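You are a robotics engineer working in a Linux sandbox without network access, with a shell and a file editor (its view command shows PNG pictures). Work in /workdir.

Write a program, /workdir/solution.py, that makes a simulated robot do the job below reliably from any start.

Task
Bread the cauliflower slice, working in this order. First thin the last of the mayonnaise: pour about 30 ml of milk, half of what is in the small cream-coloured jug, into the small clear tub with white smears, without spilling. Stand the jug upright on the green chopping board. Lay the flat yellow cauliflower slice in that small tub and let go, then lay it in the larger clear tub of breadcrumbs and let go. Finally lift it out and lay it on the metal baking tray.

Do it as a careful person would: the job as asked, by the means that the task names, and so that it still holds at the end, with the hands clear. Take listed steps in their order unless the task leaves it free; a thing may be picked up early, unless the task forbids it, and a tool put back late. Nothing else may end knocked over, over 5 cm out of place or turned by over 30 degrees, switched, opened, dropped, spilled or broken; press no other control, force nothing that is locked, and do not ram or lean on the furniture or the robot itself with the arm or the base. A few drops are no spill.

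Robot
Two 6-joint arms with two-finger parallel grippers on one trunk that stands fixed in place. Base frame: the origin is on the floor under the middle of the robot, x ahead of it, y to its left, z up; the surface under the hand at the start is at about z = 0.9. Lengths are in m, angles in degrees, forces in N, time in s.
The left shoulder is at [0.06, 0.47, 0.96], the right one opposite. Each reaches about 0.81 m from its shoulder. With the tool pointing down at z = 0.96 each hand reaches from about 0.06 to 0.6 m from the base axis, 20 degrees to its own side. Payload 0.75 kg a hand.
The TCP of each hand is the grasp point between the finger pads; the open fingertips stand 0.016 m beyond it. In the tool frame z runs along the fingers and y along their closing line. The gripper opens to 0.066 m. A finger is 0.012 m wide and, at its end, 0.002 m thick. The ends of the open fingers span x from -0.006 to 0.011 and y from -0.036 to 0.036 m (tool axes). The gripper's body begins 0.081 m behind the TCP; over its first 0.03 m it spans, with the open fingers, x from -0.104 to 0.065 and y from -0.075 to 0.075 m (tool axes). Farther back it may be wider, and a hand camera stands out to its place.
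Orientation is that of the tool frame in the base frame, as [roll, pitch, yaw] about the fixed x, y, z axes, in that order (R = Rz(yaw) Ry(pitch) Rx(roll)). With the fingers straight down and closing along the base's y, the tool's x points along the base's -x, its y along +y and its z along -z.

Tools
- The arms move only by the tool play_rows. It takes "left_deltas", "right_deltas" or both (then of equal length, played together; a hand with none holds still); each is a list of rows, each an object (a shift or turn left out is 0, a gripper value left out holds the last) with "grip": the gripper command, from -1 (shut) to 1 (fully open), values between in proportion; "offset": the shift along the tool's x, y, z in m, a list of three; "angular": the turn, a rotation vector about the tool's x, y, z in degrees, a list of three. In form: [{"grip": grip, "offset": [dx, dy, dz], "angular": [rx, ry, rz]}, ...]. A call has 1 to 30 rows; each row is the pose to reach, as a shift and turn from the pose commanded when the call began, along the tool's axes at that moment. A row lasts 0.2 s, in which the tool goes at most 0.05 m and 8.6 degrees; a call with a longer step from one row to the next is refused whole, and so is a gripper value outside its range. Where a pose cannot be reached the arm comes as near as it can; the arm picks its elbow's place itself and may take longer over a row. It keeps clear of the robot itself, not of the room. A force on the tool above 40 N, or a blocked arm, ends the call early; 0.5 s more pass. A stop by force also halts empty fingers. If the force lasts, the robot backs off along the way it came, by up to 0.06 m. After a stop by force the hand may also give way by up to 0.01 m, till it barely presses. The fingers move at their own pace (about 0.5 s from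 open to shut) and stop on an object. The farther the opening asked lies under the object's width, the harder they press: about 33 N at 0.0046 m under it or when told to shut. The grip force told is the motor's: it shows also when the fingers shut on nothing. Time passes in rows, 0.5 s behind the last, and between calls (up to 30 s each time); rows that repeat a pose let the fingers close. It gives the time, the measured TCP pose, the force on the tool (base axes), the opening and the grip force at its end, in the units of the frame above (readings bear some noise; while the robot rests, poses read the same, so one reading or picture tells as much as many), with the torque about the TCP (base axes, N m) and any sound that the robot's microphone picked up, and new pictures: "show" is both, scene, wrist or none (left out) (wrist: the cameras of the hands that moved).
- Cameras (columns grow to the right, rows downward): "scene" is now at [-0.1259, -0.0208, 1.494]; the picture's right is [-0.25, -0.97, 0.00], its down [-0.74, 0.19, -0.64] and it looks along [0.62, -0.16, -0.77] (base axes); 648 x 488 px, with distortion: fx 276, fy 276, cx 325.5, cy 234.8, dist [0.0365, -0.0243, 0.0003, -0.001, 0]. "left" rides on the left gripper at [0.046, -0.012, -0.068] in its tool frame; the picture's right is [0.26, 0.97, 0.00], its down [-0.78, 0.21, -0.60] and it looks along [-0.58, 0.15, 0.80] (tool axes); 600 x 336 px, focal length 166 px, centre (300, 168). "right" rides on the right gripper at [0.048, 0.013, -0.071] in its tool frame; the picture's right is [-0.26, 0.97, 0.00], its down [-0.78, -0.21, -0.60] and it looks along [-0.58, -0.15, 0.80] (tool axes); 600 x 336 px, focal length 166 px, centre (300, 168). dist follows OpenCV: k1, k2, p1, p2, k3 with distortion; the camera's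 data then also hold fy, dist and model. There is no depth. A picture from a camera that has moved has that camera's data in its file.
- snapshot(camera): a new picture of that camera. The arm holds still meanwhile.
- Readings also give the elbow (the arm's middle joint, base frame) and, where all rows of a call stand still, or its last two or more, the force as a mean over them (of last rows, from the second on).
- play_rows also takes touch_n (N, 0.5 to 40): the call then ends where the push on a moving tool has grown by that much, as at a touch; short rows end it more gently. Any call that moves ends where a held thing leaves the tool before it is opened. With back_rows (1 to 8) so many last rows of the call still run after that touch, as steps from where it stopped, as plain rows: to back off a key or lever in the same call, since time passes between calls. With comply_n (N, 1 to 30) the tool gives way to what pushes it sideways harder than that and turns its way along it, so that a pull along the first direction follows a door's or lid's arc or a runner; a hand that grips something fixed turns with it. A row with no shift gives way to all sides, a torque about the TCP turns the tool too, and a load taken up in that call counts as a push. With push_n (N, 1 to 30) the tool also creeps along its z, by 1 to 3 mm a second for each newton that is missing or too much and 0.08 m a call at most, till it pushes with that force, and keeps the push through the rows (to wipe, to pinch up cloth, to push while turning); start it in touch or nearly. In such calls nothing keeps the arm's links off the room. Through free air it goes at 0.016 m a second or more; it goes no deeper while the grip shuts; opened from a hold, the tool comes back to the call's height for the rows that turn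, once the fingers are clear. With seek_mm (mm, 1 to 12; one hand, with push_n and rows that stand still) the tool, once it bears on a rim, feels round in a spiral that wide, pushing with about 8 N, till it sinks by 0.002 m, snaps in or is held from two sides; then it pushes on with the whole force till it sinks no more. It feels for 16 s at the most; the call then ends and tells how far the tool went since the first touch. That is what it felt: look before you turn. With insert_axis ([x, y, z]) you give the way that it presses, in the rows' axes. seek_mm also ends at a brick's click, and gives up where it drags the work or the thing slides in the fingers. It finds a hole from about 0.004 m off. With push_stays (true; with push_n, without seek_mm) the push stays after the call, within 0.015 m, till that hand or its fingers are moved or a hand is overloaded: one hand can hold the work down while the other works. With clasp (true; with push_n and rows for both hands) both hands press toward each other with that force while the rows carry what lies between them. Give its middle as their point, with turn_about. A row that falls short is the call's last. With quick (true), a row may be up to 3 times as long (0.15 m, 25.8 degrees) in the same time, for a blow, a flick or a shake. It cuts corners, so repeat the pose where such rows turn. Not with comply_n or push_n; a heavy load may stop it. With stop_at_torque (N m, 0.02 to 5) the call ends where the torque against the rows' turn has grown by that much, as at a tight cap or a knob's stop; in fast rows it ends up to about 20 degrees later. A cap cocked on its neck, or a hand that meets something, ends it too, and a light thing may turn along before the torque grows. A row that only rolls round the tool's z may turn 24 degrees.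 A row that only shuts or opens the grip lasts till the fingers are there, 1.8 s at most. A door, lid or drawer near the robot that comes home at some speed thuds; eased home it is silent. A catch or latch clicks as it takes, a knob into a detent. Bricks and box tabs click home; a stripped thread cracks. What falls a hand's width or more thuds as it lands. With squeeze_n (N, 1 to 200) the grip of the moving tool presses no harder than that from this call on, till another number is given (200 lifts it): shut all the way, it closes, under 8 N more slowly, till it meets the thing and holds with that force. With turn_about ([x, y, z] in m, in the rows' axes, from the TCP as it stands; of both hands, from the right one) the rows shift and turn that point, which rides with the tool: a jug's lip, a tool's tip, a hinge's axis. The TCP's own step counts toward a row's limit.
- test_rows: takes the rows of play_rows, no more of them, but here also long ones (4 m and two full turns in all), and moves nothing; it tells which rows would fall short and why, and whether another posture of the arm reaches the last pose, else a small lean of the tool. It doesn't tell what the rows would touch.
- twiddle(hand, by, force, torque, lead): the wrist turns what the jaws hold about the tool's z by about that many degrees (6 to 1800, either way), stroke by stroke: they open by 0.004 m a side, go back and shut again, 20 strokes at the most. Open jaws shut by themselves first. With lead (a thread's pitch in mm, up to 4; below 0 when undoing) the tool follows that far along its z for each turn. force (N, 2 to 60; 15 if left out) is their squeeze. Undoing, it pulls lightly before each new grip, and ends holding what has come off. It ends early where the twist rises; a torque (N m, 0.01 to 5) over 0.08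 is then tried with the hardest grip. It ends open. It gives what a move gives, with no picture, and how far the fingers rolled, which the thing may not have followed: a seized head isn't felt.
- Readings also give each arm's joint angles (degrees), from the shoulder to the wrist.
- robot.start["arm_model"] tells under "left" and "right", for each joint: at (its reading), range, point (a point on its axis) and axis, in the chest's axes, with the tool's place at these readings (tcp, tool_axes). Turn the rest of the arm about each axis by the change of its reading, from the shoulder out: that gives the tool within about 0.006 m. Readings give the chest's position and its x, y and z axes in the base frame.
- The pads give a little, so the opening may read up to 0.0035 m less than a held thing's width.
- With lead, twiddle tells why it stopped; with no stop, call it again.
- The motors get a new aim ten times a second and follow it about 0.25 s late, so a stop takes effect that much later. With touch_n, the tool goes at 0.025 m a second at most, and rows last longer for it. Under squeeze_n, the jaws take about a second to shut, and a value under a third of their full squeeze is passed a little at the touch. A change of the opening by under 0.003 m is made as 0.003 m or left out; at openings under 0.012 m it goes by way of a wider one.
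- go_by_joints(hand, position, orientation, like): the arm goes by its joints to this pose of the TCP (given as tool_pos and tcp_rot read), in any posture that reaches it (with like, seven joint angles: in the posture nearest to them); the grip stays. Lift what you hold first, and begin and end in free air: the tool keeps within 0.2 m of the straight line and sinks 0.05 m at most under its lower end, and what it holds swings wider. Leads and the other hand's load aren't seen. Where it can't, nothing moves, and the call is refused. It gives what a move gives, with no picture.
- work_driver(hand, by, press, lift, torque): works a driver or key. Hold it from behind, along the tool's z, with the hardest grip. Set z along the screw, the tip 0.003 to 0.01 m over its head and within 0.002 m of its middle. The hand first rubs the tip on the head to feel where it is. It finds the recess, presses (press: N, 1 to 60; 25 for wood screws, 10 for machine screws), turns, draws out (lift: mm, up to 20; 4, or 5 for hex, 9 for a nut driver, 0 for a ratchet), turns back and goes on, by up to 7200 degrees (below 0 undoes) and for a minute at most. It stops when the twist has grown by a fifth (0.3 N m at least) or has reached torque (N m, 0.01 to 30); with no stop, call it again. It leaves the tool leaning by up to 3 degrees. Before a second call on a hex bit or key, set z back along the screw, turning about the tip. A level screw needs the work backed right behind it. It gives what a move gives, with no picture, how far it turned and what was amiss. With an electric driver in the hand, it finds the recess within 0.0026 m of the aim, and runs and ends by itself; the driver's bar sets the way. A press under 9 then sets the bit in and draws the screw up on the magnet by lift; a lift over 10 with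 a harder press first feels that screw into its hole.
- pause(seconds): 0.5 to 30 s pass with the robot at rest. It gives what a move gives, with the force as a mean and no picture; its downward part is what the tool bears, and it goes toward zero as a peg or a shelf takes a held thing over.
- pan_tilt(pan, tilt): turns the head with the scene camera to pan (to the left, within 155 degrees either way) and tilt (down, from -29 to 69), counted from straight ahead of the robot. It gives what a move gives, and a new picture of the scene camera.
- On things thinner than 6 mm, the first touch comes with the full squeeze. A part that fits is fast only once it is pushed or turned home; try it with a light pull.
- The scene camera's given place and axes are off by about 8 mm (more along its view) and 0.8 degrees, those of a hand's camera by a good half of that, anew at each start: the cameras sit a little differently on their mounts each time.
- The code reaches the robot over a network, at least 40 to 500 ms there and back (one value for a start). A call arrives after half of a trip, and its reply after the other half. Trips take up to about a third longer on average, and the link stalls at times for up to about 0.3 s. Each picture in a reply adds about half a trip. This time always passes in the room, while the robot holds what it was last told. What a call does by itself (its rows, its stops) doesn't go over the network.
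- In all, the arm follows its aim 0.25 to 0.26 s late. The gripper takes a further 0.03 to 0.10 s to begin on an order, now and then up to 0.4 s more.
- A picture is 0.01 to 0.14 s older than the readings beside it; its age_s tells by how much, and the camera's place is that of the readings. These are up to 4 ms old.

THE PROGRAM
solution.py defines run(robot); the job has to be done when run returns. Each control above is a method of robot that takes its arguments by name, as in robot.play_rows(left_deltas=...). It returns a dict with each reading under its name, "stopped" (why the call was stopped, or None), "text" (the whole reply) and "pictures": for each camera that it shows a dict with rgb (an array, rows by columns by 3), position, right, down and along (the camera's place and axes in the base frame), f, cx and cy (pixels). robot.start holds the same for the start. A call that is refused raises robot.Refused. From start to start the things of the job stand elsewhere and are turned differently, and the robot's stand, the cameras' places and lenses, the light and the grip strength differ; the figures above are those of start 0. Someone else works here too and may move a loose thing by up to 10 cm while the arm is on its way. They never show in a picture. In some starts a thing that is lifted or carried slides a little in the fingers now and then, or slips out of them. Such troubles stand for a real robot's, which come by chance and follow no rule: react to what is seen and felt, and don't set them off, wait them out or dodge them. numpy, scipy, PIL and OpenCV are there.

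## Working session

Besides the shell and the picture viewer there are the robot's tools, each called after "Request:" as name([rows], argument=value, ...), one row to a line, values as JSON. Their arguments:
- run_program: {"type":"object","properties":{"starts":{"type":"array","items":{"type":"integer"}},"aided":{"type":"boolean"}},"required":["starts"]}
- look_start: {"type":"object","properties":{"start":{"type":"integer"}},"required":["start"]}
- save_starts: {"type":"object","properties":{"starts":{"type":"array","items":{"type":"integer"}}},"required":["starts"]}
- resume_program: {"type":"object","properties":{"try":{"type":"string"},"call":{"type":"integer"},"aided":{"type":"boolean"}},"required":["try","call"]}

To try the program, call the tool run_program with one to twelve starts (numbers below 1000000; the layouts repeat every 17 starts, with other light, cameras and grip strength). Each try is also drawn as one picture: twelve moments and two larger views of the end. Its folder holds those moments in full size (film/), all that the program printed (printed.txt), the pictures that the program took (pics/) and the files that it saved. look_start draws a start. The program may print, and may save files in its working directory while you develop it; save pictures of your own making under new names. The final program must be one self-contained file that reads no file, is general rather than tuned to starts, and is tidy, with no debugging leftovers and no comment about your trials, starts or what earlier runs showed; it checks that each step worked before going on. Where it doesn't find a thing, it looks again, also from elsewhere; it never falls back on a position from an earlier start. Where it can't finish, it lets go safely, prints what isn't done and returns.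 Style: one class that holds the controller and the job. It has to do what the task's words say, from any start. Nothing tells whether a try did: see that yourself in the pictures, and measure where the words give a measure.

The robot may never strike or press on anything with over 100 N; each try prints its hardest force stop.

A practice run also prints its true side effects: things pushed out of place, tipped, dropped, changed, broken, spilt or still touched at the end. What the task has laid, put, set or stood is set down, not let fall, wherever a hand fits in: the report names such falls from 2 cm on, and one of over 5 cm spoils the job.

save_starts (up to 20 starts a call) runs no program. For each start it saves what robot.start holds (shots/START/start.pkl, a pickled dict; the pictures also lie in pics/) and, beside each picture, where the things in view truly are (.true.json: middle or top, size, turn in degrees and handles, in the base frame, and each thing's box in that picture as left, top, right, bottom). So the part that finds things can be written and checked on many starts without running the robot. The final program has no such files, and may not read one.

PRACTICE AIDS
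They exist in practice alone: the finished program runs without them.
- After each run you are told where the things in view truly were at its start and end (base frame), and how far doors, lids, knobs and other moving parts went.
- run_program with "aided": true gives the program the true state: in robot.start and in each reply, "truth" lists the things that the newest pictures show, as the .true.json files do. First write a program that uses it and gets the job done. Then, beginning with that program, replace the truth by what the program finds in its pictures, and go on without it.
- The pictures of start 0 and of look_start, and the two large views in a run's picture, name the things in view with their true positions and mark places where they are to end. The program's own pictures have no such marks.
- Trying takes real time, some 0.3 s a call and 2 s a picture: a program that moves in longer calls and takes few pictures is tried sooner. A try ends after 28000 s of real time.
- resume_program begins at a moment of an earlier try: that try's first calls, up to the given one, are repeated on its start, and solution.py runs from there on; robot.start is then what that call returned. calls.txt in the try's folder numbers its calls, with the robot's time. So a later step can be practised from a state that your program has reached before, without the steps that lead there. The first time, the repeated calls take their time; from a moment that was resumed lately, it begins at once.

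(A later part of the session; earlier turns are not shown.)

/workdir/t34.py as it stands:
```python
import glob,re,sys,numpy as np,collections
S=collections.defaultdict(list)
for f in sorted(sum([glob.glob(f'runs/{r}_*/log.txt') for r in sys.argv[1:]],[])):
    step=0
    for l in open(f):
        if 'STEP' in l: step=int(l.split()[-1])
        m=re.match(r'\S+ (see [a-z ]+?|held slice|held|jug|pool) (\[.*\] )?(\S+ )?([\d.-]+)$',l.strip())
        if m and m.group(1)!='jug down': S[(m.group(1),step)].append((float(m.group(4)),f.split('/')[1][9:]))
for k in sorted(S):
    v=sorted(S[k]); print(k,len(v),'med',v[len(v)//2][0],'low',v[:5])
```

```bash
cd /workdir && cat p3.py
```

```text
    # ------------------------------------------------------------ the slice

    def floor_under(self, place):
        """Height of what a thing at this place lies on."""
        for name, shape, height in (("small tub", SMALL_TUB, 0.004), ("crumb tub", CRUMB_TUB, 0.004),
                                    ("tray", TRAY, 0.004), ("board", BOARD, 0.007)):
            if name in self.places and outside(shape, self.places[name], place) < 0:
                return COUNTER + height
        return COUNTER

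    def way_to_slice(self, place, leans):
        """Tool poses to look at the slice, to come down on it and to pinch its middle, or None."""
        radial = unit(np.r_[place[:2] - self.shoulder[:2], 0])
        azimuth = heading(radial) + wrap(place[2] - heading(radial), 180)
        for least_bend in (35, 24, 16):
            for lean in leans:
                for aslant in (0, 3, 6):
                    R = turn(np.radians(aslant) * np.cross(radial, UP)) @ tool_axes(azimuth, 90 - lean)
                    p = np.r_[place[:2], self.floor_under(place) + 0.008 + 0.0004 * aslant] - R @ PINCH
                    poses = [(p + 0.085 * UP - 0.03 * radial, R), (p + 0.03 * UP, R), (p, R)]
                    q = self.solve(*poses[0], np.r_[heading(radial), DOWNWARD, heading(radial) - azimuth])
                    path = None if q is None else self.trace(poses, q)
                    if path is not None and path[:, 2].min() > least_bend:
                        return Record(posture=q, view=poses[0], above=poses[1], pinch=poses[2])
        return None

    def draw_slice_in(self, place):
        """With the open fingers, rake a slice toward the arm that lies too far off for a pinch."""
        radial = unit(np.r_[place[:2] - self.shoulder[:2], 0])
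        depth = np.hypot(*(radial @ yawed(place[2]))[:2] * SLICE.size)
        edge = np.r_[place[:2], self.floor_under(place) + 0.011] + depth * radial
        pull = np.linalg.norm(place[:2] - self.shoulder[:2]) - 0.565
        steep = tool_axes(heading(radial), 70)
        end = edge + (0.01 - pull) * radial - steep @ PINCH
        for lean in (25, 30, 35, 40):
            R = tool_axes(heading(radial), 90 - lean)
            start = edge + 0.03 * radial - R @ PINCH
            poses = [(start + 0.11 * UP - 0.08 * radial, R), (start + 0.025 * UP, R), (start, R), (end, steep),
                     (end + 0.02 * UP + 0.012 * radial, steep), (end + 0.09 * UP - 0.02 * radial, steep)]
            q = self.solve(*poses[0], np.r_[heading(radial), DOWNWARD, 0])
            path = None if q is None else self.trace(poses, q)
            if pull > 0 and path is not None and path[:, 2].min() > 18:
                self.rise()
                self.swing(q)
                self.move(poses[1], within=0.003)
                return self.move(*poses[2:], step=0.007, free=False)
        raise RuntimeError("the slice is out of the arm's reach")

    def look_at_slice(self, place, floor, learn=False):
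        """The slice's place as the hand's camera sees it, and how far its ends lie from where they were thought."""
        seen = self.see("slice", [self.look(learn)], around(place, 0.14), z=floor + 0.014)
        if seen is None:
            raise RuntimeError("the slice is not where it was")
        return seen, np.linalg.norm(seen[:2] - place[:2]) + 0.03 * abs(np.radians(wrap(seen[2] - place[2], 180)))

    def come_over_slice(self, leans):
        """Bring the open fingers just over the slice's middle, looking on the way. Gives its place."""
        place = self.find("slice")
        for _ in range(6):
            floor = self.floor_under(place)
            way = self.way_to_slice(place, leans)
            if way is None:
                self.draw_slice_in(place)
                place = self.find("slice")
                continue
            if np.linalg.norm(self.pose()[0] - way.view[0]) > 0.08 or self.trace([way.view]) is None:
                self.rise()
                inward = unit((self.shoulder - way.view[0]) * [1, 1, 0])
                self.swing(self.solve(way.view[0] + 0.05 * (UP + inward), way.view[1], way.posture))
            self.move(way.view)
            place, change = self.look_at_slice(place, floor, learn=len(self.views) < 8)
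            way = self.way_to_slice(place, leans)
            if way is None or change > 0.03 or np.linalg.norm(turn_vector(way.above[1] @ self.pose()[1].T)) > 1:
                continue
            self.move(way.above, step=0.012, within=0.002)
            seen, change = self.look_at_slice(place, floor)
            self.note("above", ((seen - place)[:2] @ yawed(place[2])[:2, :2] * 1000).round(1), round(wrap(seen[2] - place[2], 180), 1))
            if change < 0.01:
                return place
            self.move(way.view, step=0.012)
            place = seen
        raise RuntimeError("the slice doesn't stay in its place")

    def take_slice(self, leans):
        """Pinch the slice gently across its middle and lift it."""
        self.grip(OPEN)
        self.bend_wrist_down()
        place = self.come_over_slice(leans)
        way = self.way_to_slice(place, leans)
        self.move(way.pinch, step=0.005, free=False)
        off = self.pose()[0] - way.pinch[0]
        self.note("pinch", (off * 1000).round(1), self.joints().round())
        if off[2] > 0.007:
            raise RuntimeError("a finger came down on the slice")
        self.grip(0, rows=8, squeeze_n=5.5)
        self.note("grip", self.now["right_opening"], self.now["right_grip_force"])
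        self.take("slice", np.r_[place[:2], self.floor_under(place)], yawed(heading(-way.pinch[1][:, 0])))
        self.check_hold()
        self.move(way.above, step=0.005)
        self.move(way.view, step=0.012)

    def slice_goal(self, name):
        """Where the slice is to lie: along a diagonal of a tub, or on the near part of the tray."""
        place = self.places[name]
        radial = heading(place[:2] - self.shoulder[:2])
        if name == "tray":
            axes = yawed(place[2])[:2, :2]
            room = np.subtract(TRAY.size, 0.1)
            xy = place[:2] + axes @ np.clip((self.shoulder[:2] - place[:2]) @ axes, -room, room)
            return np.r_[xy, heading(xy - self.shoulder[:2])]
        return np.r_[place[:2], radial + wrap(place[2] + 45 - radial, 90)]

    def lay_slice(self, name):
        """Carry the slice over its goal, look again, lower it till it lies and let go."""
        if self.see(name, [self.scene()]) is None and name not in self.places:
            self.find(name)
        for _ in range(3):
            goal = self.slice_goal(name)
            p, R = self.holding(*standing(goal, COUNTER + 0.004))
            radial = unit((p - self.shoulder) * [1, 1, 0])
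            self.carry(p + 0.075 * UP - 0.02 * radial, R)
            cams = [self.scene(), self.look()]
            self.measure_held_slice(cams[1])
            if self.see(name, cams, around(self.places[name], 0.36 if name == "tray" else 0.24)) is None:
                self.find(name)
            elif np.linalg.norm(self.slice_goal(name)[:2] - goal[:2]) < 0.02:
                break
        else:
            raise RuntimeError(f"the {name} doesn't stay in its place")
        self.set_slice_down(self.slice_goal(name), COUNTER + 0.004)

    def carry(self, p, R):
        """Take the held slice to this pose on a level above the tubs."""
        at, frame = self.pose()
        self.move((np.r_[at[:2], max(at[2], p[2])], frame), (p, R), step=0.02, angle=5)

    def measure_held_slice(self, cam):
        p, R = self.held_pose()
        place, score = see_slice([cam], around(p, 0.09), p[2] + 0.014)
        self.note("held slice", ((place[:2] - p[:2]) @ R[:2, :2] * 1000).round(1), round(wrap(place[2] - heading(R[:, 0]), 180), 1), round(float(score), 2))
        if score > 0.45:
            self.take("slice", np.r_[place[:2], p[2]], yawed(wrap(place[2] - heading(R[:, 0]), 180)) @ R)

    def set_slice_down(self, place, z):
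        p, R = self.holding(*standing(place, z))
        self.move((p + 0.045 * UP, R), step=0.012, within=0.002)
        self.move((p - 0.003 * UP, R), step=0.005, free=False)
        off = self.pose()[0] - p
        self.note("lay", (off * 1000).round(1), self.joints().round())
        if off[2] > 0.014:
            raise RuntimeError("the slice doesn't come down")
        self.release(OPEN)
        self.move((p + 0.03 * UP, R), step=0.005)
        self.move((p + 0.085 * UP - 0.03 * unit((p - self.shoulder) * [1, 1, 0]), R), step=0.012)

    def put_slice(self, name, shape):
        """Lay the slice in a tub or on the tray, and see that it lies there."""
        if self.holds != "slice":
            self.take_slice((20, 25) if name == "tray" else (0, 5, 10, 15, 20, 25, 30))
        self.lay_slice(name)
        laid = self.slice_goal(name)
        cams = [self.scene(), self.look()]
        place = self.see("slice", cams[::-1], around(laid, 0.12), z=COUNTER + 0.018)
        self.see(name, cams, around(self.places[name], 0.36 if name == "tray" else 0.24))
        if place is None or outside(shape, self.places[name], place) > -0.05:
            raise RuntimeError(f"the slice doesn't lie where it should at the {name}")

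    # ------------------------------------------------------------ the job

    def recover(self):
        """After a mishap: free an empty hand from what it is near, and lift it."""
        if self.holds is None and self.pose()[0][2] < COUNTER + 0.1:
            self.grip(OPEN, rows=3)
            p, R = self.pose()
            self.move((p - 0.06 * R[:, 2], R), step=0.008)
        self.rise()

    def put_back(self):
        """Set the held thing down where it was taken from."""
        place = self.places[self.holds]
        z = self.floor_under(place)
        p, R = self.holding(*standing(place, z))
        self.move((p + 0.06 * UP, R), step=0.012, angle=3)
        (self.set_jug_down if self.holds == "jug" else self.set_slice_down)(place, z)

    def let_go(self):
        if self.holds:
            self.put_back()
        self.bend_wrist_down()
        self.rise()
        self.swing(PARKED)

    def attempt(self, step, tries):
        """Do a step, again after each mishap. Gives the last mishap, or None once it has worked."""
        mishap = None
        for _ in range(tries):
            try:
                if mishap:
                    with suppress(RuntimeError):
                        self.recover()
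                return step()
            except (RuntimeError, self.robot.Refused) as trouble:
                mishap = trouble
                self.note("MISHAP", trouble)
        return mishap

    def work(self):
        steps = {"look over the counter": self.survey,
                 "pour the milk into the small tub": self.pour_milk,
                 "stand the jug on the board": self.stand_jug,
                 "lay the slice in the small tub": lambda: self.put_slice("small tub", SMALL_TUB),
                 "lay the slice in the breadcrumbs": lambda: self.put_slice("crumb tub", CRUMB_TUB),
                 "lay the slice on the tray": lambda: self.put_slice("tray", TRAY)}
        for number, step in enumerate(steps.values()):
            self.note("==== STEP", number)
            mishap = self.attempt(step, 5)
            if mishap:
                print(f"Not done, as {mishap}:", "; ".join(list(steps)[number:]))
                break
        mishap = self.attempt(self.let_go, 2)
        if mishap:
            print(f"The hand is not clear, as {mishap}")


def run(robot):
    Cook(robot).work()
```

```bash
cd /workdir && ls runs | tail -15; for s in 76 78; do echo "=== $s"; grep -vE "  it|calib|settled|see small" runs/042_start$s/log.txt | sed -n '/STEP 1/,$p' | cut -c1-170 | head -70; done
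```

```text
039_start71
040_start64
041_start64
042_start72
042_start73
042_start74
042_start75
042_start76
042_start77
042_start78
042_start79
042_start81
042_start83
042_start84
042_start88
=== 76
19.1 ==== STEP 1
   calls 9
25.6 see jug [  0.554  -0.085 183.555] 0.9
28.4 see jug [ 0.554 -0.083  0.629] 0.83
39.4 jug [ 0.554  -0.0857  0.4782  0.0003] 0.87
41.3 jug [ 0.5532 -0.0853  0.7335  0.0004] 0.83
42.9 jug [ 0.5541 -0.0854  0.767   0.0009] 0.76
46.5 at [-1.5 -1.2  0.6] [ 45.  26.  89. -91.  24. 103.]
48.2 grip 0.0584 32.4
      TRUE milk jug [0.566, -0.09, 1.014] 0.0 1 [0.963, 1.065]
50.7 held [ 0.5  0.3 -0.9] [-0.3 -0.6  0.1] 0.83
      TRUE milk jug [0.566, -0.09, 1.009] -4.0 1 [0.958, 1.06]
      TRUE milk jug [0.563, -0.078, 1.01] 45.0 1 [0.959, 1.06]
56.1 flipped [ 47.  24.  81. -67.  33.  80.] [  28.   25.   78. -118.  -36.  107.] [  28.   26.   78. -117.  -35.  106.]
      TRUE milk jug [0.539, -0.209, 1.027] 76.0 1 [0.976, 1.078]
      TRUE milk jug [0.562, -0.214, 1.008] 78.0 49 [0.945, 1.072]
74.3 held [0.5 0.2 0.1] [0.1 0.4 0. ] 0.66
      TRUE milk jug [0.561, -0.214, 1.01] 78.0 50 [0.946, 1.073]
74.3 floor 49.6 1.263 1.25
      TRUE milk jug [0.564, -0.214, 1.006] 79.0 61 [0.945, 1.067]
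      TRUE milk jug [0.562, -0.213, 1.005] 80.0 62 [0.945, 1.066]
79.2 floor 62.6 1.258 1.24
      TRUE milk jug [0.562, -0.213, 1.005] 80.0 63 [0.945, 1.065]
81.2 floor 63.4 1.259 1.25
      TRUE milk jug [0.562, -0.213, 1.006] 80.0 64 [0.946, 1.065]
83.5 floor 64.6 1.259 1.24
      TRUE milk jug [0.562, -0.213, 1.005] 80.0 66 [0.946, 1.063]
85.4 floor 65.8 1.259 1.24
      TRUE milk jug [0.561, -0.213, 1.004] 80.0 67 [0.946, 1.063]
87.5 floor 66.7 1.26 1.25
89.8 floor 67.6 1.258 1.24
      TRUE milk jug [0.562, -0.212, 1.004] 80.0 69 [0.947, 1.061]
92.3 floor 68.7 1.257 1.24
94.4 floor 69.6 1.258 1.24
      TRUE milk jug [0.562, -0.213, 1.003] 80.0 71 [0.946, 1.059]
96.5 floor 70.7 1.258 1.24
      TRUE milk jug [0.562, -0.213, 1.002] 80.0 72 [0.946, 1.057]
98.5 floor 71.7 1.259 1.24
100.4 floor 72.4 1.257 1.24
      TRUE milk jug [0.561, -0.213, 1.002] 80.0 74 [0.947, 1.056]
102.7 floor 73.9 1.258 1.24
104.5 floor 74.6 1.258 1.24
      TRUE milk jug [0.561, -0.213, 1.003] 80.0 76 [0.949, 1.056]
106.6 floor 75.9 1.343 1.36
106.6 first drop 75.0 fill 61 last 81.8
108.6 floor 76.7 1.357 1.36
      TRUE milk jug [0.56, -0.213, 1.001] 81.0 78 [0.949, 1.053]
110.7 floor 77.8 1.345 1.34
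112.8 floor 78.7 1.312 1.3
      TRUE milk jug [0.559, -0.213, 1.0] 81.0 79 [0.949, 1.05]
115.2 floor 79.4 1.311 1.29
      TRUE milk jug [0.558, -0.211, 0.997] 81.0 80 [0.947, 1.047]
117.2 floor 80.3 1.46 1.46
      TRUE milk jug [0.559, -0.212, 0.999] 81.0 81 [0.95, 1.048]
119.4 floor 81.6 1.684 1.79
123.8 end tilt 81.6
      TRUE milk jug [0.566, -0.213, 1.007] 79.0 60 [0.946, 1.069]
      TRUE milk jug [0.539, -0.21, 1.025] 76.0 1 [0.975, 1.076]
133.8 pool 1.84
133.8 ==== STEP 2
   calls 91
133.8 see board [ 0.435  0.251 26.15 ] 0.89
133.8 see slice [ 0.332 -0.047 91.219] 0.78
133.8 stand [ 0.389  0.185 55.716] 0.087
      TRUE milk jug [0.384, 0.167, 1.013] 55.0 1 [0.962, 1.063]
146.5 held [-0.2 -0.1 -0. ] [-0.1 -0.3  0.2] 0.72
146.5 see board [ 0.435  0.252 26.327] 0.64
      TRUE milk jug [0.396, 0.194, 0.973] 55.0 1 [0.922, 1.025]
      TRUE milk jug [0.396, 0.196, 0.957] 55.0 0 [0.907, 1.007]
151.8 jug down [-1.2  0.3 -0.4] [  60.   47.   51. -143.  -20.  139.]
=== 78
21.1 ==== STEP 1
   calls 9
27.6 see jug [  0.491  -0.092 182.82 ] 0.89
30.8 see jug [ 0.49  -0.092  0.061] 0.84
42.8 jug [ 0.4935 -0.0897  1.2511  0.001 ] 0.85
45.2 jug [ 0.4935 -0.0904  1.6398  0.0001] 0.83
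48.4 jug [ 0.4945 -0.0895  1.9539  0.001 ] 0.76
51.5 at [ 0.3 -0.5 -0.6] [ 51.  19. 102. -95.  25. 112.]
53.4 grip 0.0586 32.8
      TRUE milk jug [0.517, -0.089, 1.011] 0.0 1 [0.96, 1.063]
56.1 held [-0.   0.2 -1.3] [-0.2 -1.5  0.2] 0.83
      TRUE milk jug [0.517, -0.089, 1.008] -1.0 2 [0.956, 1.06]
      TRUE milk jug [0.51, -0.075, 1.007] 49.0 1 [0.956, 1.059]
61.9 flipped [ 51.  14.  95. -72.  27.  87.] [  31.   16.   92. -111.  -40.   98.] [  31.   16.   92. -111.  -39.   97.]
      TRUE milk jug [0.351, -0.22, 1.026] 77.0 2 [0.974, 1.078]
      TRUE milk jug [0.379, -0.225, 1.013] 78.0 50 [0.95, 1.077]
84.0 held [0.6 0.1 0.2] [-0.1  0.1 -0.1] 0.79
84.0 floor 49.9 1.238 1.19
      TRUE milk jug [0.378, -0.224, 1.008] 79.0 62 [0.948, 1.069]
100.7 floor 62.4 1.237 1.19
      TRUE milk jug [0.379, -0.224, 1.008] 79.0 64 [0.948, 1.068]
103.5 floor 63.9 1.239 1.2
      TRUE milk jug [0.379, -0.223, 1.008] 79.0 65 [0.948, 1.067]
105.8 floor 64.9 1.239 1.19
108.0 floor 65.6 1.238 1.19
      TRUE milk jug [0.379, -0.223, 1.006] 79.0 67 [0.948, 1.065]
      TRUE milk jug [0.378, -0.223, 1.006] 79.0 66 [0.947, 1.065]
110.6 floor 66.7 1.237 1.19
      TRUE milk jug [0.378, -0.224, 1.006] 79.0 68 [0.948, 1.064]
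113.5 floor 67.7 1.239 1.19
      TRUE milk jug [0.378, -0.223, 1.006] 79.0 69 [0.948, 1.064]
115.9 floor 68.7 1.237 1.19
      TRUE milk jug [0.378, -0.223, 1.006] 80.0 70 [0.949, 1.063]
118.4 floor 69.8 1.238 1.19
      TRUE milk jug [0.378, -0.223, 1.003] 80.0 70 [0.947, 1.06]
121.2 floor 70.6 1.236 1.19
      TRUE milk jug [0.377, -0.224, 1.003] 80.0 71 [0.947, 1.059]
123.7 floor 71.5 1.237 1.19
      TRUE milk jug [0.378, -0.224, 1.004] 80.0 73 [0.949, 1.059]
126.1 floor 73.0 1.237 1.19
      TRUE milk jug [0.377, -0.223, 1.002] 80.0 74 [0.948, 1.057]
      TRUE milk jug [0.376, -0.223, 1.001] 80.0 73 [0.946, 1.055]
128.5 floor 73.9 1.234 1.18
      TRUE milk jug [0.377, -0.224, 1.001] 80.0 74 [0.947, 1.055]
131.0 floor 74.6 1.234 1.19
      TRUE milk jug [0.376, -0.223, 1.001] 80.0 76 [0.948, 1.055]
133.9 floor 75.7 1.268 1.25
      TRUE milk jug [0.376, -0.223, 1.003] 80.0 77 [0.95, 1.056]
136.3 floor 76.7 1.411 1.41
136.3 first drop 75.5 fill 58 last 82.4
138.9 floor 76.9 1.351 1.35
      TRUE milk jug [0.376, -0.224, 1.0] 80.0 78 [0.948, 1.052]
141.9 floor 78.3 1.306 1.28
      TRUE milk jug [0.375, -0.224, 1.0] 80.0 79 [0.949, 1.051]
144.4 floor 79.0 1.292 1.28
      TRUE milk jug [0.376, -0.224, 1.0] 80.0 80 [0.95, 1.051]
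147.2 floor 80.2 1.532 1.58
      TRUE milk jug [0.374, -0.224, 1.001] 81.0 81 [0.952, 1.05]
150.1 floor 81.5 1.853 1.91
      TRUE milk jug [0.374, -0.224, 1.0] 80.0 82 [0.951, 1.049]
152.4 floor 82.0 1.899 1.94
157.1 end tilt 81.9
      TRUE milk jug [0.38, -0.223, 1.01] 79.0 60 [0.949, 1.072]
      TRUE milk jug [0.354, -0.222, 1.029] 77.0 2 [0.977, 1.08]
167.6 pool 1.91
      TRUE milk jug [0.354, -0.221, 1.029] 77.0 1 [0.977, 1.081]
167.6 ==== STEP 2
   calls 103
167.6 see board [0.452 0.167 6.254] 0.84
167.6 see slice [  0.331  -0.035 129.952] 0.79
```

```bash
cd /workdir && for s in 76 78; do echo "=== $s"; grep -vE "  it|calib|settled|see small" runs/042_start$s/log.txt | sed -n '/STEP 3/,$p' | cut -c1-150 | head -42; done; python t34.py 042 2>&1 | tail -30; python t35.py 042 | tail -12
```

```text
=== 76
162.9 ==== STEP 3
   calls 108
170.4 see slice [ 0.332 -0.047 91.011] 0.77
175.1 see slice [ 0.333 -0.049 88.43 ] 0.87
      TRUE narrow cauliflower slice [0.368, -0.145, 0.908] -89.0 0 [0.9, 0.916]
178.9 see slice [ 0.37  -0.138 90.349] 0.41
178.9 MISHAP the slice is not where it was
185.5 see slice [ 0.371 -0.139 96.834] 0.76
189.6 see slice [ 0.371 -0.142 91.55 ] 0.85
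194.3 see slice [ 0.372 -0.14  92.169] 0.83
194.3 above [ 1.7 -1.6] 0.6
196.8 pinch [ 0.2  0.  -0.5] [ 47.  23.  86.  -3.  74. -40.]
199.5 grip 0.0567 4.7
      TRUE narrow cauliflower slice [0.367, -0.146, 0.939] -91.0 0 [0.931, 0.947]
      TRUE narrow cauliflower slice [0.345, -0.168, 0.992] -91.0 0 [0.984, 1.0]
      TRUE narrow cauliflower slice [0.479, -0.23, 0.986] -139.0 0 [0.977, 0.994]
208.4 held slice [ 0.4 -1.2] -1.6 0.68
      TRUE narrow cauliflower slice [0.494, -0.223, 0.956] -138.0 0 [0.948, 0.965]
      TRUE narrow cauliflower slice [0.498, -0.22, 0.957] -138.0 0 [0.948, 0.965]
      TRUE narrow cauliflower slice [0.495, -0.222, 0.956] -138.0 0 [0.948, 0.964]
      TRUE mayonnaise tub [0.495, -0.224, 0.92] -179.0 0 [0.9, 0.94]
      TRUE narrow cauliflower slice [0.495, -0.223, 0.913] -139.0 2 [0.904, 0.923]
218.1 lay [-0.3 -1.2 -0.1] [30. 34. 67. -3. 82. -9.]
218.9 eased 0.9199 [3.3, 2.2, -1.5]
      TRUE narrow cauliflower slice [0.494, -0.222, 0.912] -140.0 1 [0.904, 0.921]
220.0 opened 0.9199 0.0658
224.1 see slice [ 0.498 -0.218 42.268] 0.87
224.1 ==== STEP 4
   calls 146
227.0 see slice [ 0.503 -0.217 46.144] 0.77
228.7 see slice [ 0.498 -0.217 42.509] 0.86
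235.0 see slice [ 0.5   -0.216 42.476] 0.82
235.0 above [ 1.2 -0.7] -0.0
237.7 pinch [-0.8 -0.2 -0.6] [31. 34. 67. -3. 82. -8.]
      TRUE narrow cauliflower slice [0.493, -0.221, 0.912] -140.0 0 [0.904, 0.921]
240.5 grip 0.057 6.5
      TRUE narrow cauliflower slice [0.495, -0.219, 0.945] -140.0 0 [0.936, 0.953]
      TRUE narrow cauliflower slice [0.468, -0.235, 0.999] -141.0 1 [0.99, 1.007]
244.6 see crumb tub [ 0.41  -0.519 88.501] 0.88
      TRUE narrow cauliflower slice [0.383, -0.521, 0.987] 131.0 1 [0.978, 0.995]
250.7 held slice [ 0.1 -0.4] -1.7 0.7
250.7 see crumb tub [ 0.41  -0.519 88.454] 0.79
=== 78
203.2 ==== STEP 3
   calls 119
211.8 see slice [  0.331  -0.035 129.866] 0.78
218.2 see slice [  0.334  -0.038 127.845] 0.84
      TRUE narrow cauliflower slice [0.397, -0.059, 0.908] 126.0 0 [0.9, 0.916]
227.4 see slice [  0.386  -0.058 129.851] 0.53
227.4 MISHAP the slice is not where it was
235.3 see slice [  0.383  -0.058 129.125] 0.77
239.8 see slice [  0.385  -0.06  127.351] 0.84
248.4 see slice [  0.387  -0.056 126.92 ] 0.8
248.4 above [ 2.1 -4.1] -0.4
251.3 pinch [ 0.5 -0.   0.9] [ 52.  38.  60.  -2.  80. -72.]
254.3 grip 0.0566 5.6
      TRUE narrow cauliflower slice [0.394, -0.061, 0.937] 125.0 0 [0.929, 0.945]
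      TRUE narrow cauliflower slice [0.377, -0.083, 0.995] 125.0 0 [0.987, 1.003]
      TRUE narrow cauliflower slice [0.299, -0.244, 0.99] 48.0 0 [0.981, 0.998]
265.5 held slice [ 0.9 -0.6] 0.5 0.64
      TRUE narrow cauliflower slice [0.312, -0.233, 0.956] 45.0 1 [0.948, 0.965]
      TRUE narrow cauliflower slice [0.314, -0.231, 0.958] 45.0 0 [0.95, 0.967]
      TRUE narrow cauliflower slice [0.313, -0.232, 0.913] 45.0 1 [0.904, 0.922]
276.2 lay [ 0.2 -1.4 -1. ] [ 45.   4. 113.  -1.  61.   0.]
277.3 eased 0.9182 [4.9, 5.5, -3.7]
      TRUE narrow cauliflower slice [0.314, -0.233, 0.912] 46.0 0 [0.904, 0.92]
278.7 opened 0.9184 0.0656
283.2 see slice [ 0.303 -0.234 46.724] 0.85
283.2 ==== STEP 4
   calls 158
286.8 see slice [ 0.306 -0.232 48.954] 0.8
288.9 see slice [ 0.306 -0.232 47.131] 0.84
296.3 see slice [ 0.308 -0.232 46.602] 0.76
296.3 above [ 1.7 -0.9] -0.5
298.9 pinch [ 0.4 -0.2  0.1] [ 45.   4. 113.  -1.  62.   0.]
      TRUE mayonnaise tub [0.31, -0.229, 0.92] 94.0 0 [0.9, 0.94]
301.9 grip 0.0566 5.2
      TRUE narrow cauliflower slice [0.314, -0.23, 0.942] 45.0 0 [0.933, 0.95]
      TRUE narrow cauliflower slice [0.292, -0.25, 0.998] 45.0 1 [0.989, 1.007]
306.3 see crumb tub [  0.322  -0.487 114.539] 1.13
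      TRUE narrow cauliflower slice [0.31, -0.483, 0.987] -22.0 0 [0.979, 0.996]
311.2 held slice [ 1.1 -0.2] 0.4 0.67
311.2 see crumb tub [  0.322  -0.487 114.227] 0.96
      TRUE narrow cauliflower slice [0.328, -0.485, 0.958] -23.0 1 [0.949, 0.966]
      TRUE narrow cauliflower slice [0.329, -0.486, 0.912] -25.0 0 [0.904, 0.92]
('held', 1) 24 med 0.8 low [(0.66, '76'), (0.66, '83'), (0.71, '72'), (0.72, '73'), (0.73, '74')]
('held', 2) 12 med 0.79 low [(0.72, '76'), (0.76, '81'), (0.77, '72'), (0.77, '83'), (0.78, '75')]
('held slice', 3) 12 med 0.69 low [(0.64, '78'), (0.66, '88'), (0.67, '72'), (0.67, '73'), (0.68, '76')]
('held slice', 4) 12 med 0.69 low [(0.63, '88'), (0.65, '72'), (0.67, '78'), (0.67, '81'), (0.69, '73')]
('held slice', 5) 12 med 0.63 low [(0.49, '77'), (0.57, '88'), (0.61, '76'), (0.61, '83'), (0.62, '78')]
('jug', 1) 36 med 0.83 low [(0.72, '81'), (0.73, '74'), (0.74, '83'), (0.74, '88'), (0.75, '77')]
('pool', 1) 12 med 1.92 low [(1.73, '83'), (1.84, '76'), (1.86, '72'), (1.89, '77'), (1.91, '78')]
('see board', 2) 36 med 0.8 low [(0.54, '78'), (0.55, '77'), (0.57, '75'), (0.63, '88'), (0.64, '72')]
('see crumb tub', 4) 36 med 0.97 low [(0.77, '83'), (0.79, '76'), (0.82, '74'), (0.84, '73'), (0.86, '83')]
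('see jug', 1) 24 med 0.87 low [(0.81, '74'), (0.83, '76'), (0.83, '77'), (0.83, '83'), (0.83, '88')]
('see jug', 2) 12 med 0.81 low [(0.74, '77'), (0.74, '83'), (0.77, '84'), (0.78, '75'), (0.8, '72')]
('see slice', 2) 12 med 0.8 low [(0.76, '84'), (0.78, '73'), (0.78, '75'), (0.78, '76'), (0.78, '81')]
('see slice', 3) 57 med 0.83 low [(0.41, '76'), (0.53, '78'), (0.76, '76'), (0.76, '84'), (0.77, '72')]
('see slice', 4) 48 med 0.81 low [(0.75, '74'), (0.75, '77'), (0.76, '73'), (0.76, '76'), (0.76, '78')]
('see slice', 5) 54 med 0.75 low [(0.57, '73'), (0.6, '79'), (0.62, '74'), (0.62, '77'), (0.62, '83')]
('see small tub', 1) 288 med 0.56 low [(0.37, '72'), (0.38, '72'), (0.39, '72'), (0.39, '79'), (0.39, '83')]
('see small tub', 3) 36 med 0.76 low [(0.32, '76'), (0.49, '83'), (0.52, '77'), (0.57, '74'), (0.57, '76')]
('see tray', 0) 12 med 0.77 low [(0.7, '75'), (0.74, '73'), (0.74, '88'), (0.76, '76'), (0.76, '77')]
('see tray', 5) 36 med 0.73 low [(0.68, '88'), (0.69, '76'), (0.7, '77'), (0.7, '88'), (0.71, '72')]
3 12 above lat [0.6 0.6 0.7 0.7 1. ] pinch lat [0.7 0.8 0.9 1.1 2.1] look lat [1.5 1.6 2.9 4.1] z [-2.7 -1.4  1.1  2.3  5.5] wrist [0.2 0.2 0.2 0.4]
4 12 above lat [0.8 0.9 1.  1.2 1.3] pinch lat [0.4 0.5 0.7 0.8 1.4] look lat [0.9 1.1 1.1 1.6] z [-1.1 -0.8  0.3  1.5  2.7] wrist [0.4 0.5 0.5 0.6]
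5 14 above lat [1.2 1.2 1.3 1.8 2.8] pinch lat [0.8 1.  1.3 1.3 1.8] look lat [0.6 1.1 1.2 1.7] z [-0.8 -0.8  0.7  1.2  1.8] wrist [0.7 0.7 0.8 0.8]
```

```bash
cd /workdir && cat ed.py; python -m pyflakes --version; python -m pycodestyle --version; python -m flake8 --version; python --version; for f in p0 p0b p1 p2 p3; do cp $f.py ${f}_v6.py; done; grep -v "self.note(" p0.py p0b.py p1.py p2.py p3.py | awk -F: '{l=$0; sub(/^[^:]*:/,"",l); if (length(l)>110) print length(l), $0}' | cut -c1-200
```

```text
def sub(f,a,b):
    s=open(f).read(); assert s.count(a)==1,(f,a,s.count(a)); open(f,'w').write(s.replace(a,b))
def between(f,a,b,new):
    s=open(f).read(); assert s.count(a)==1 and s.count(b)>=1,(f,a,b); i=s.index(a); j=s.index(b,i); open(f,'w').write(s[:i]+new+s[j:])
Python 3.13.15
112 p0.py:                   [0.018, 0.034, -0.036], [0.02, 0.04, -0.05], [-0.027, 0.04, -0.066], [-0.027, 0.006, -0.05]])
111 p0.py:HAND = np.array([[x, 0.075, -0.081] for x in (-0.104, 0.065)] + [[0.02, 0.073, -0.05], [0.015, 0.047, -0.018]])
114 p0.py:    return ((np.abs(z - 0.05) < 0.0495) & (np.linalg.norm(line[..., :2], axis=-1) < jug_radius(z) - 0.001)).any(1)
111 p0.py:            moved = [((outline(cam, x + 0.01 * d)[0] - pixels) * across).sum(1) * 100 for d in np.diag(spread)]
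111 p1.py:        """Go straight through the poses. In free air, friction alone can set off a stop: then go on slowly."""
111 p1.py:        """Open step by step, first aiming the arm so that it neither presses nor lifts: else it would sink."""
111 p1.py:        self.now = self.robot.go_by_joints(hand="left", position=[0.29, 0.6, 1.18], orientation=[180, 0, -150])
114 p2.py:        """Tilt the jug little by little until the tub's floor grows lighter; gives the tilt at which it began."""
111 p2.py:        """The tilt of the first drop tells the fill, and from that follows the tilt that lets the dose out."""
115 p2.py:            above = self.holding(*standing(np.r_[place[:2] + 0.03 * unit(self.shoulder[:2] - place[:2]), place[2]],
111 p3.py:            poses = [(start + 0.11 * UP - 0.08 * radial, R), (start + 0.025 * UP, R), (start, R), (end, steep),
116 p3.py:        """The slice's place as the hand's camera sees it, and how far its ends lie from where they were thought."""
113 p3.py:        return seen, np.linalg.norm(seen[:2] - place[:2]) + 0.03 * abs(np.radians(wrap(seen[2] - place[2], 180)))
112 p3.py:            if way is None or change > 0.03 or np.linalg.norm(turn_vector(way.above[1] @ self.pose()[1].T)) > 1:
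python3.13: No module named pyflakes
python3.13: No module named pycodestyle
python3.13: No module named flake8
```

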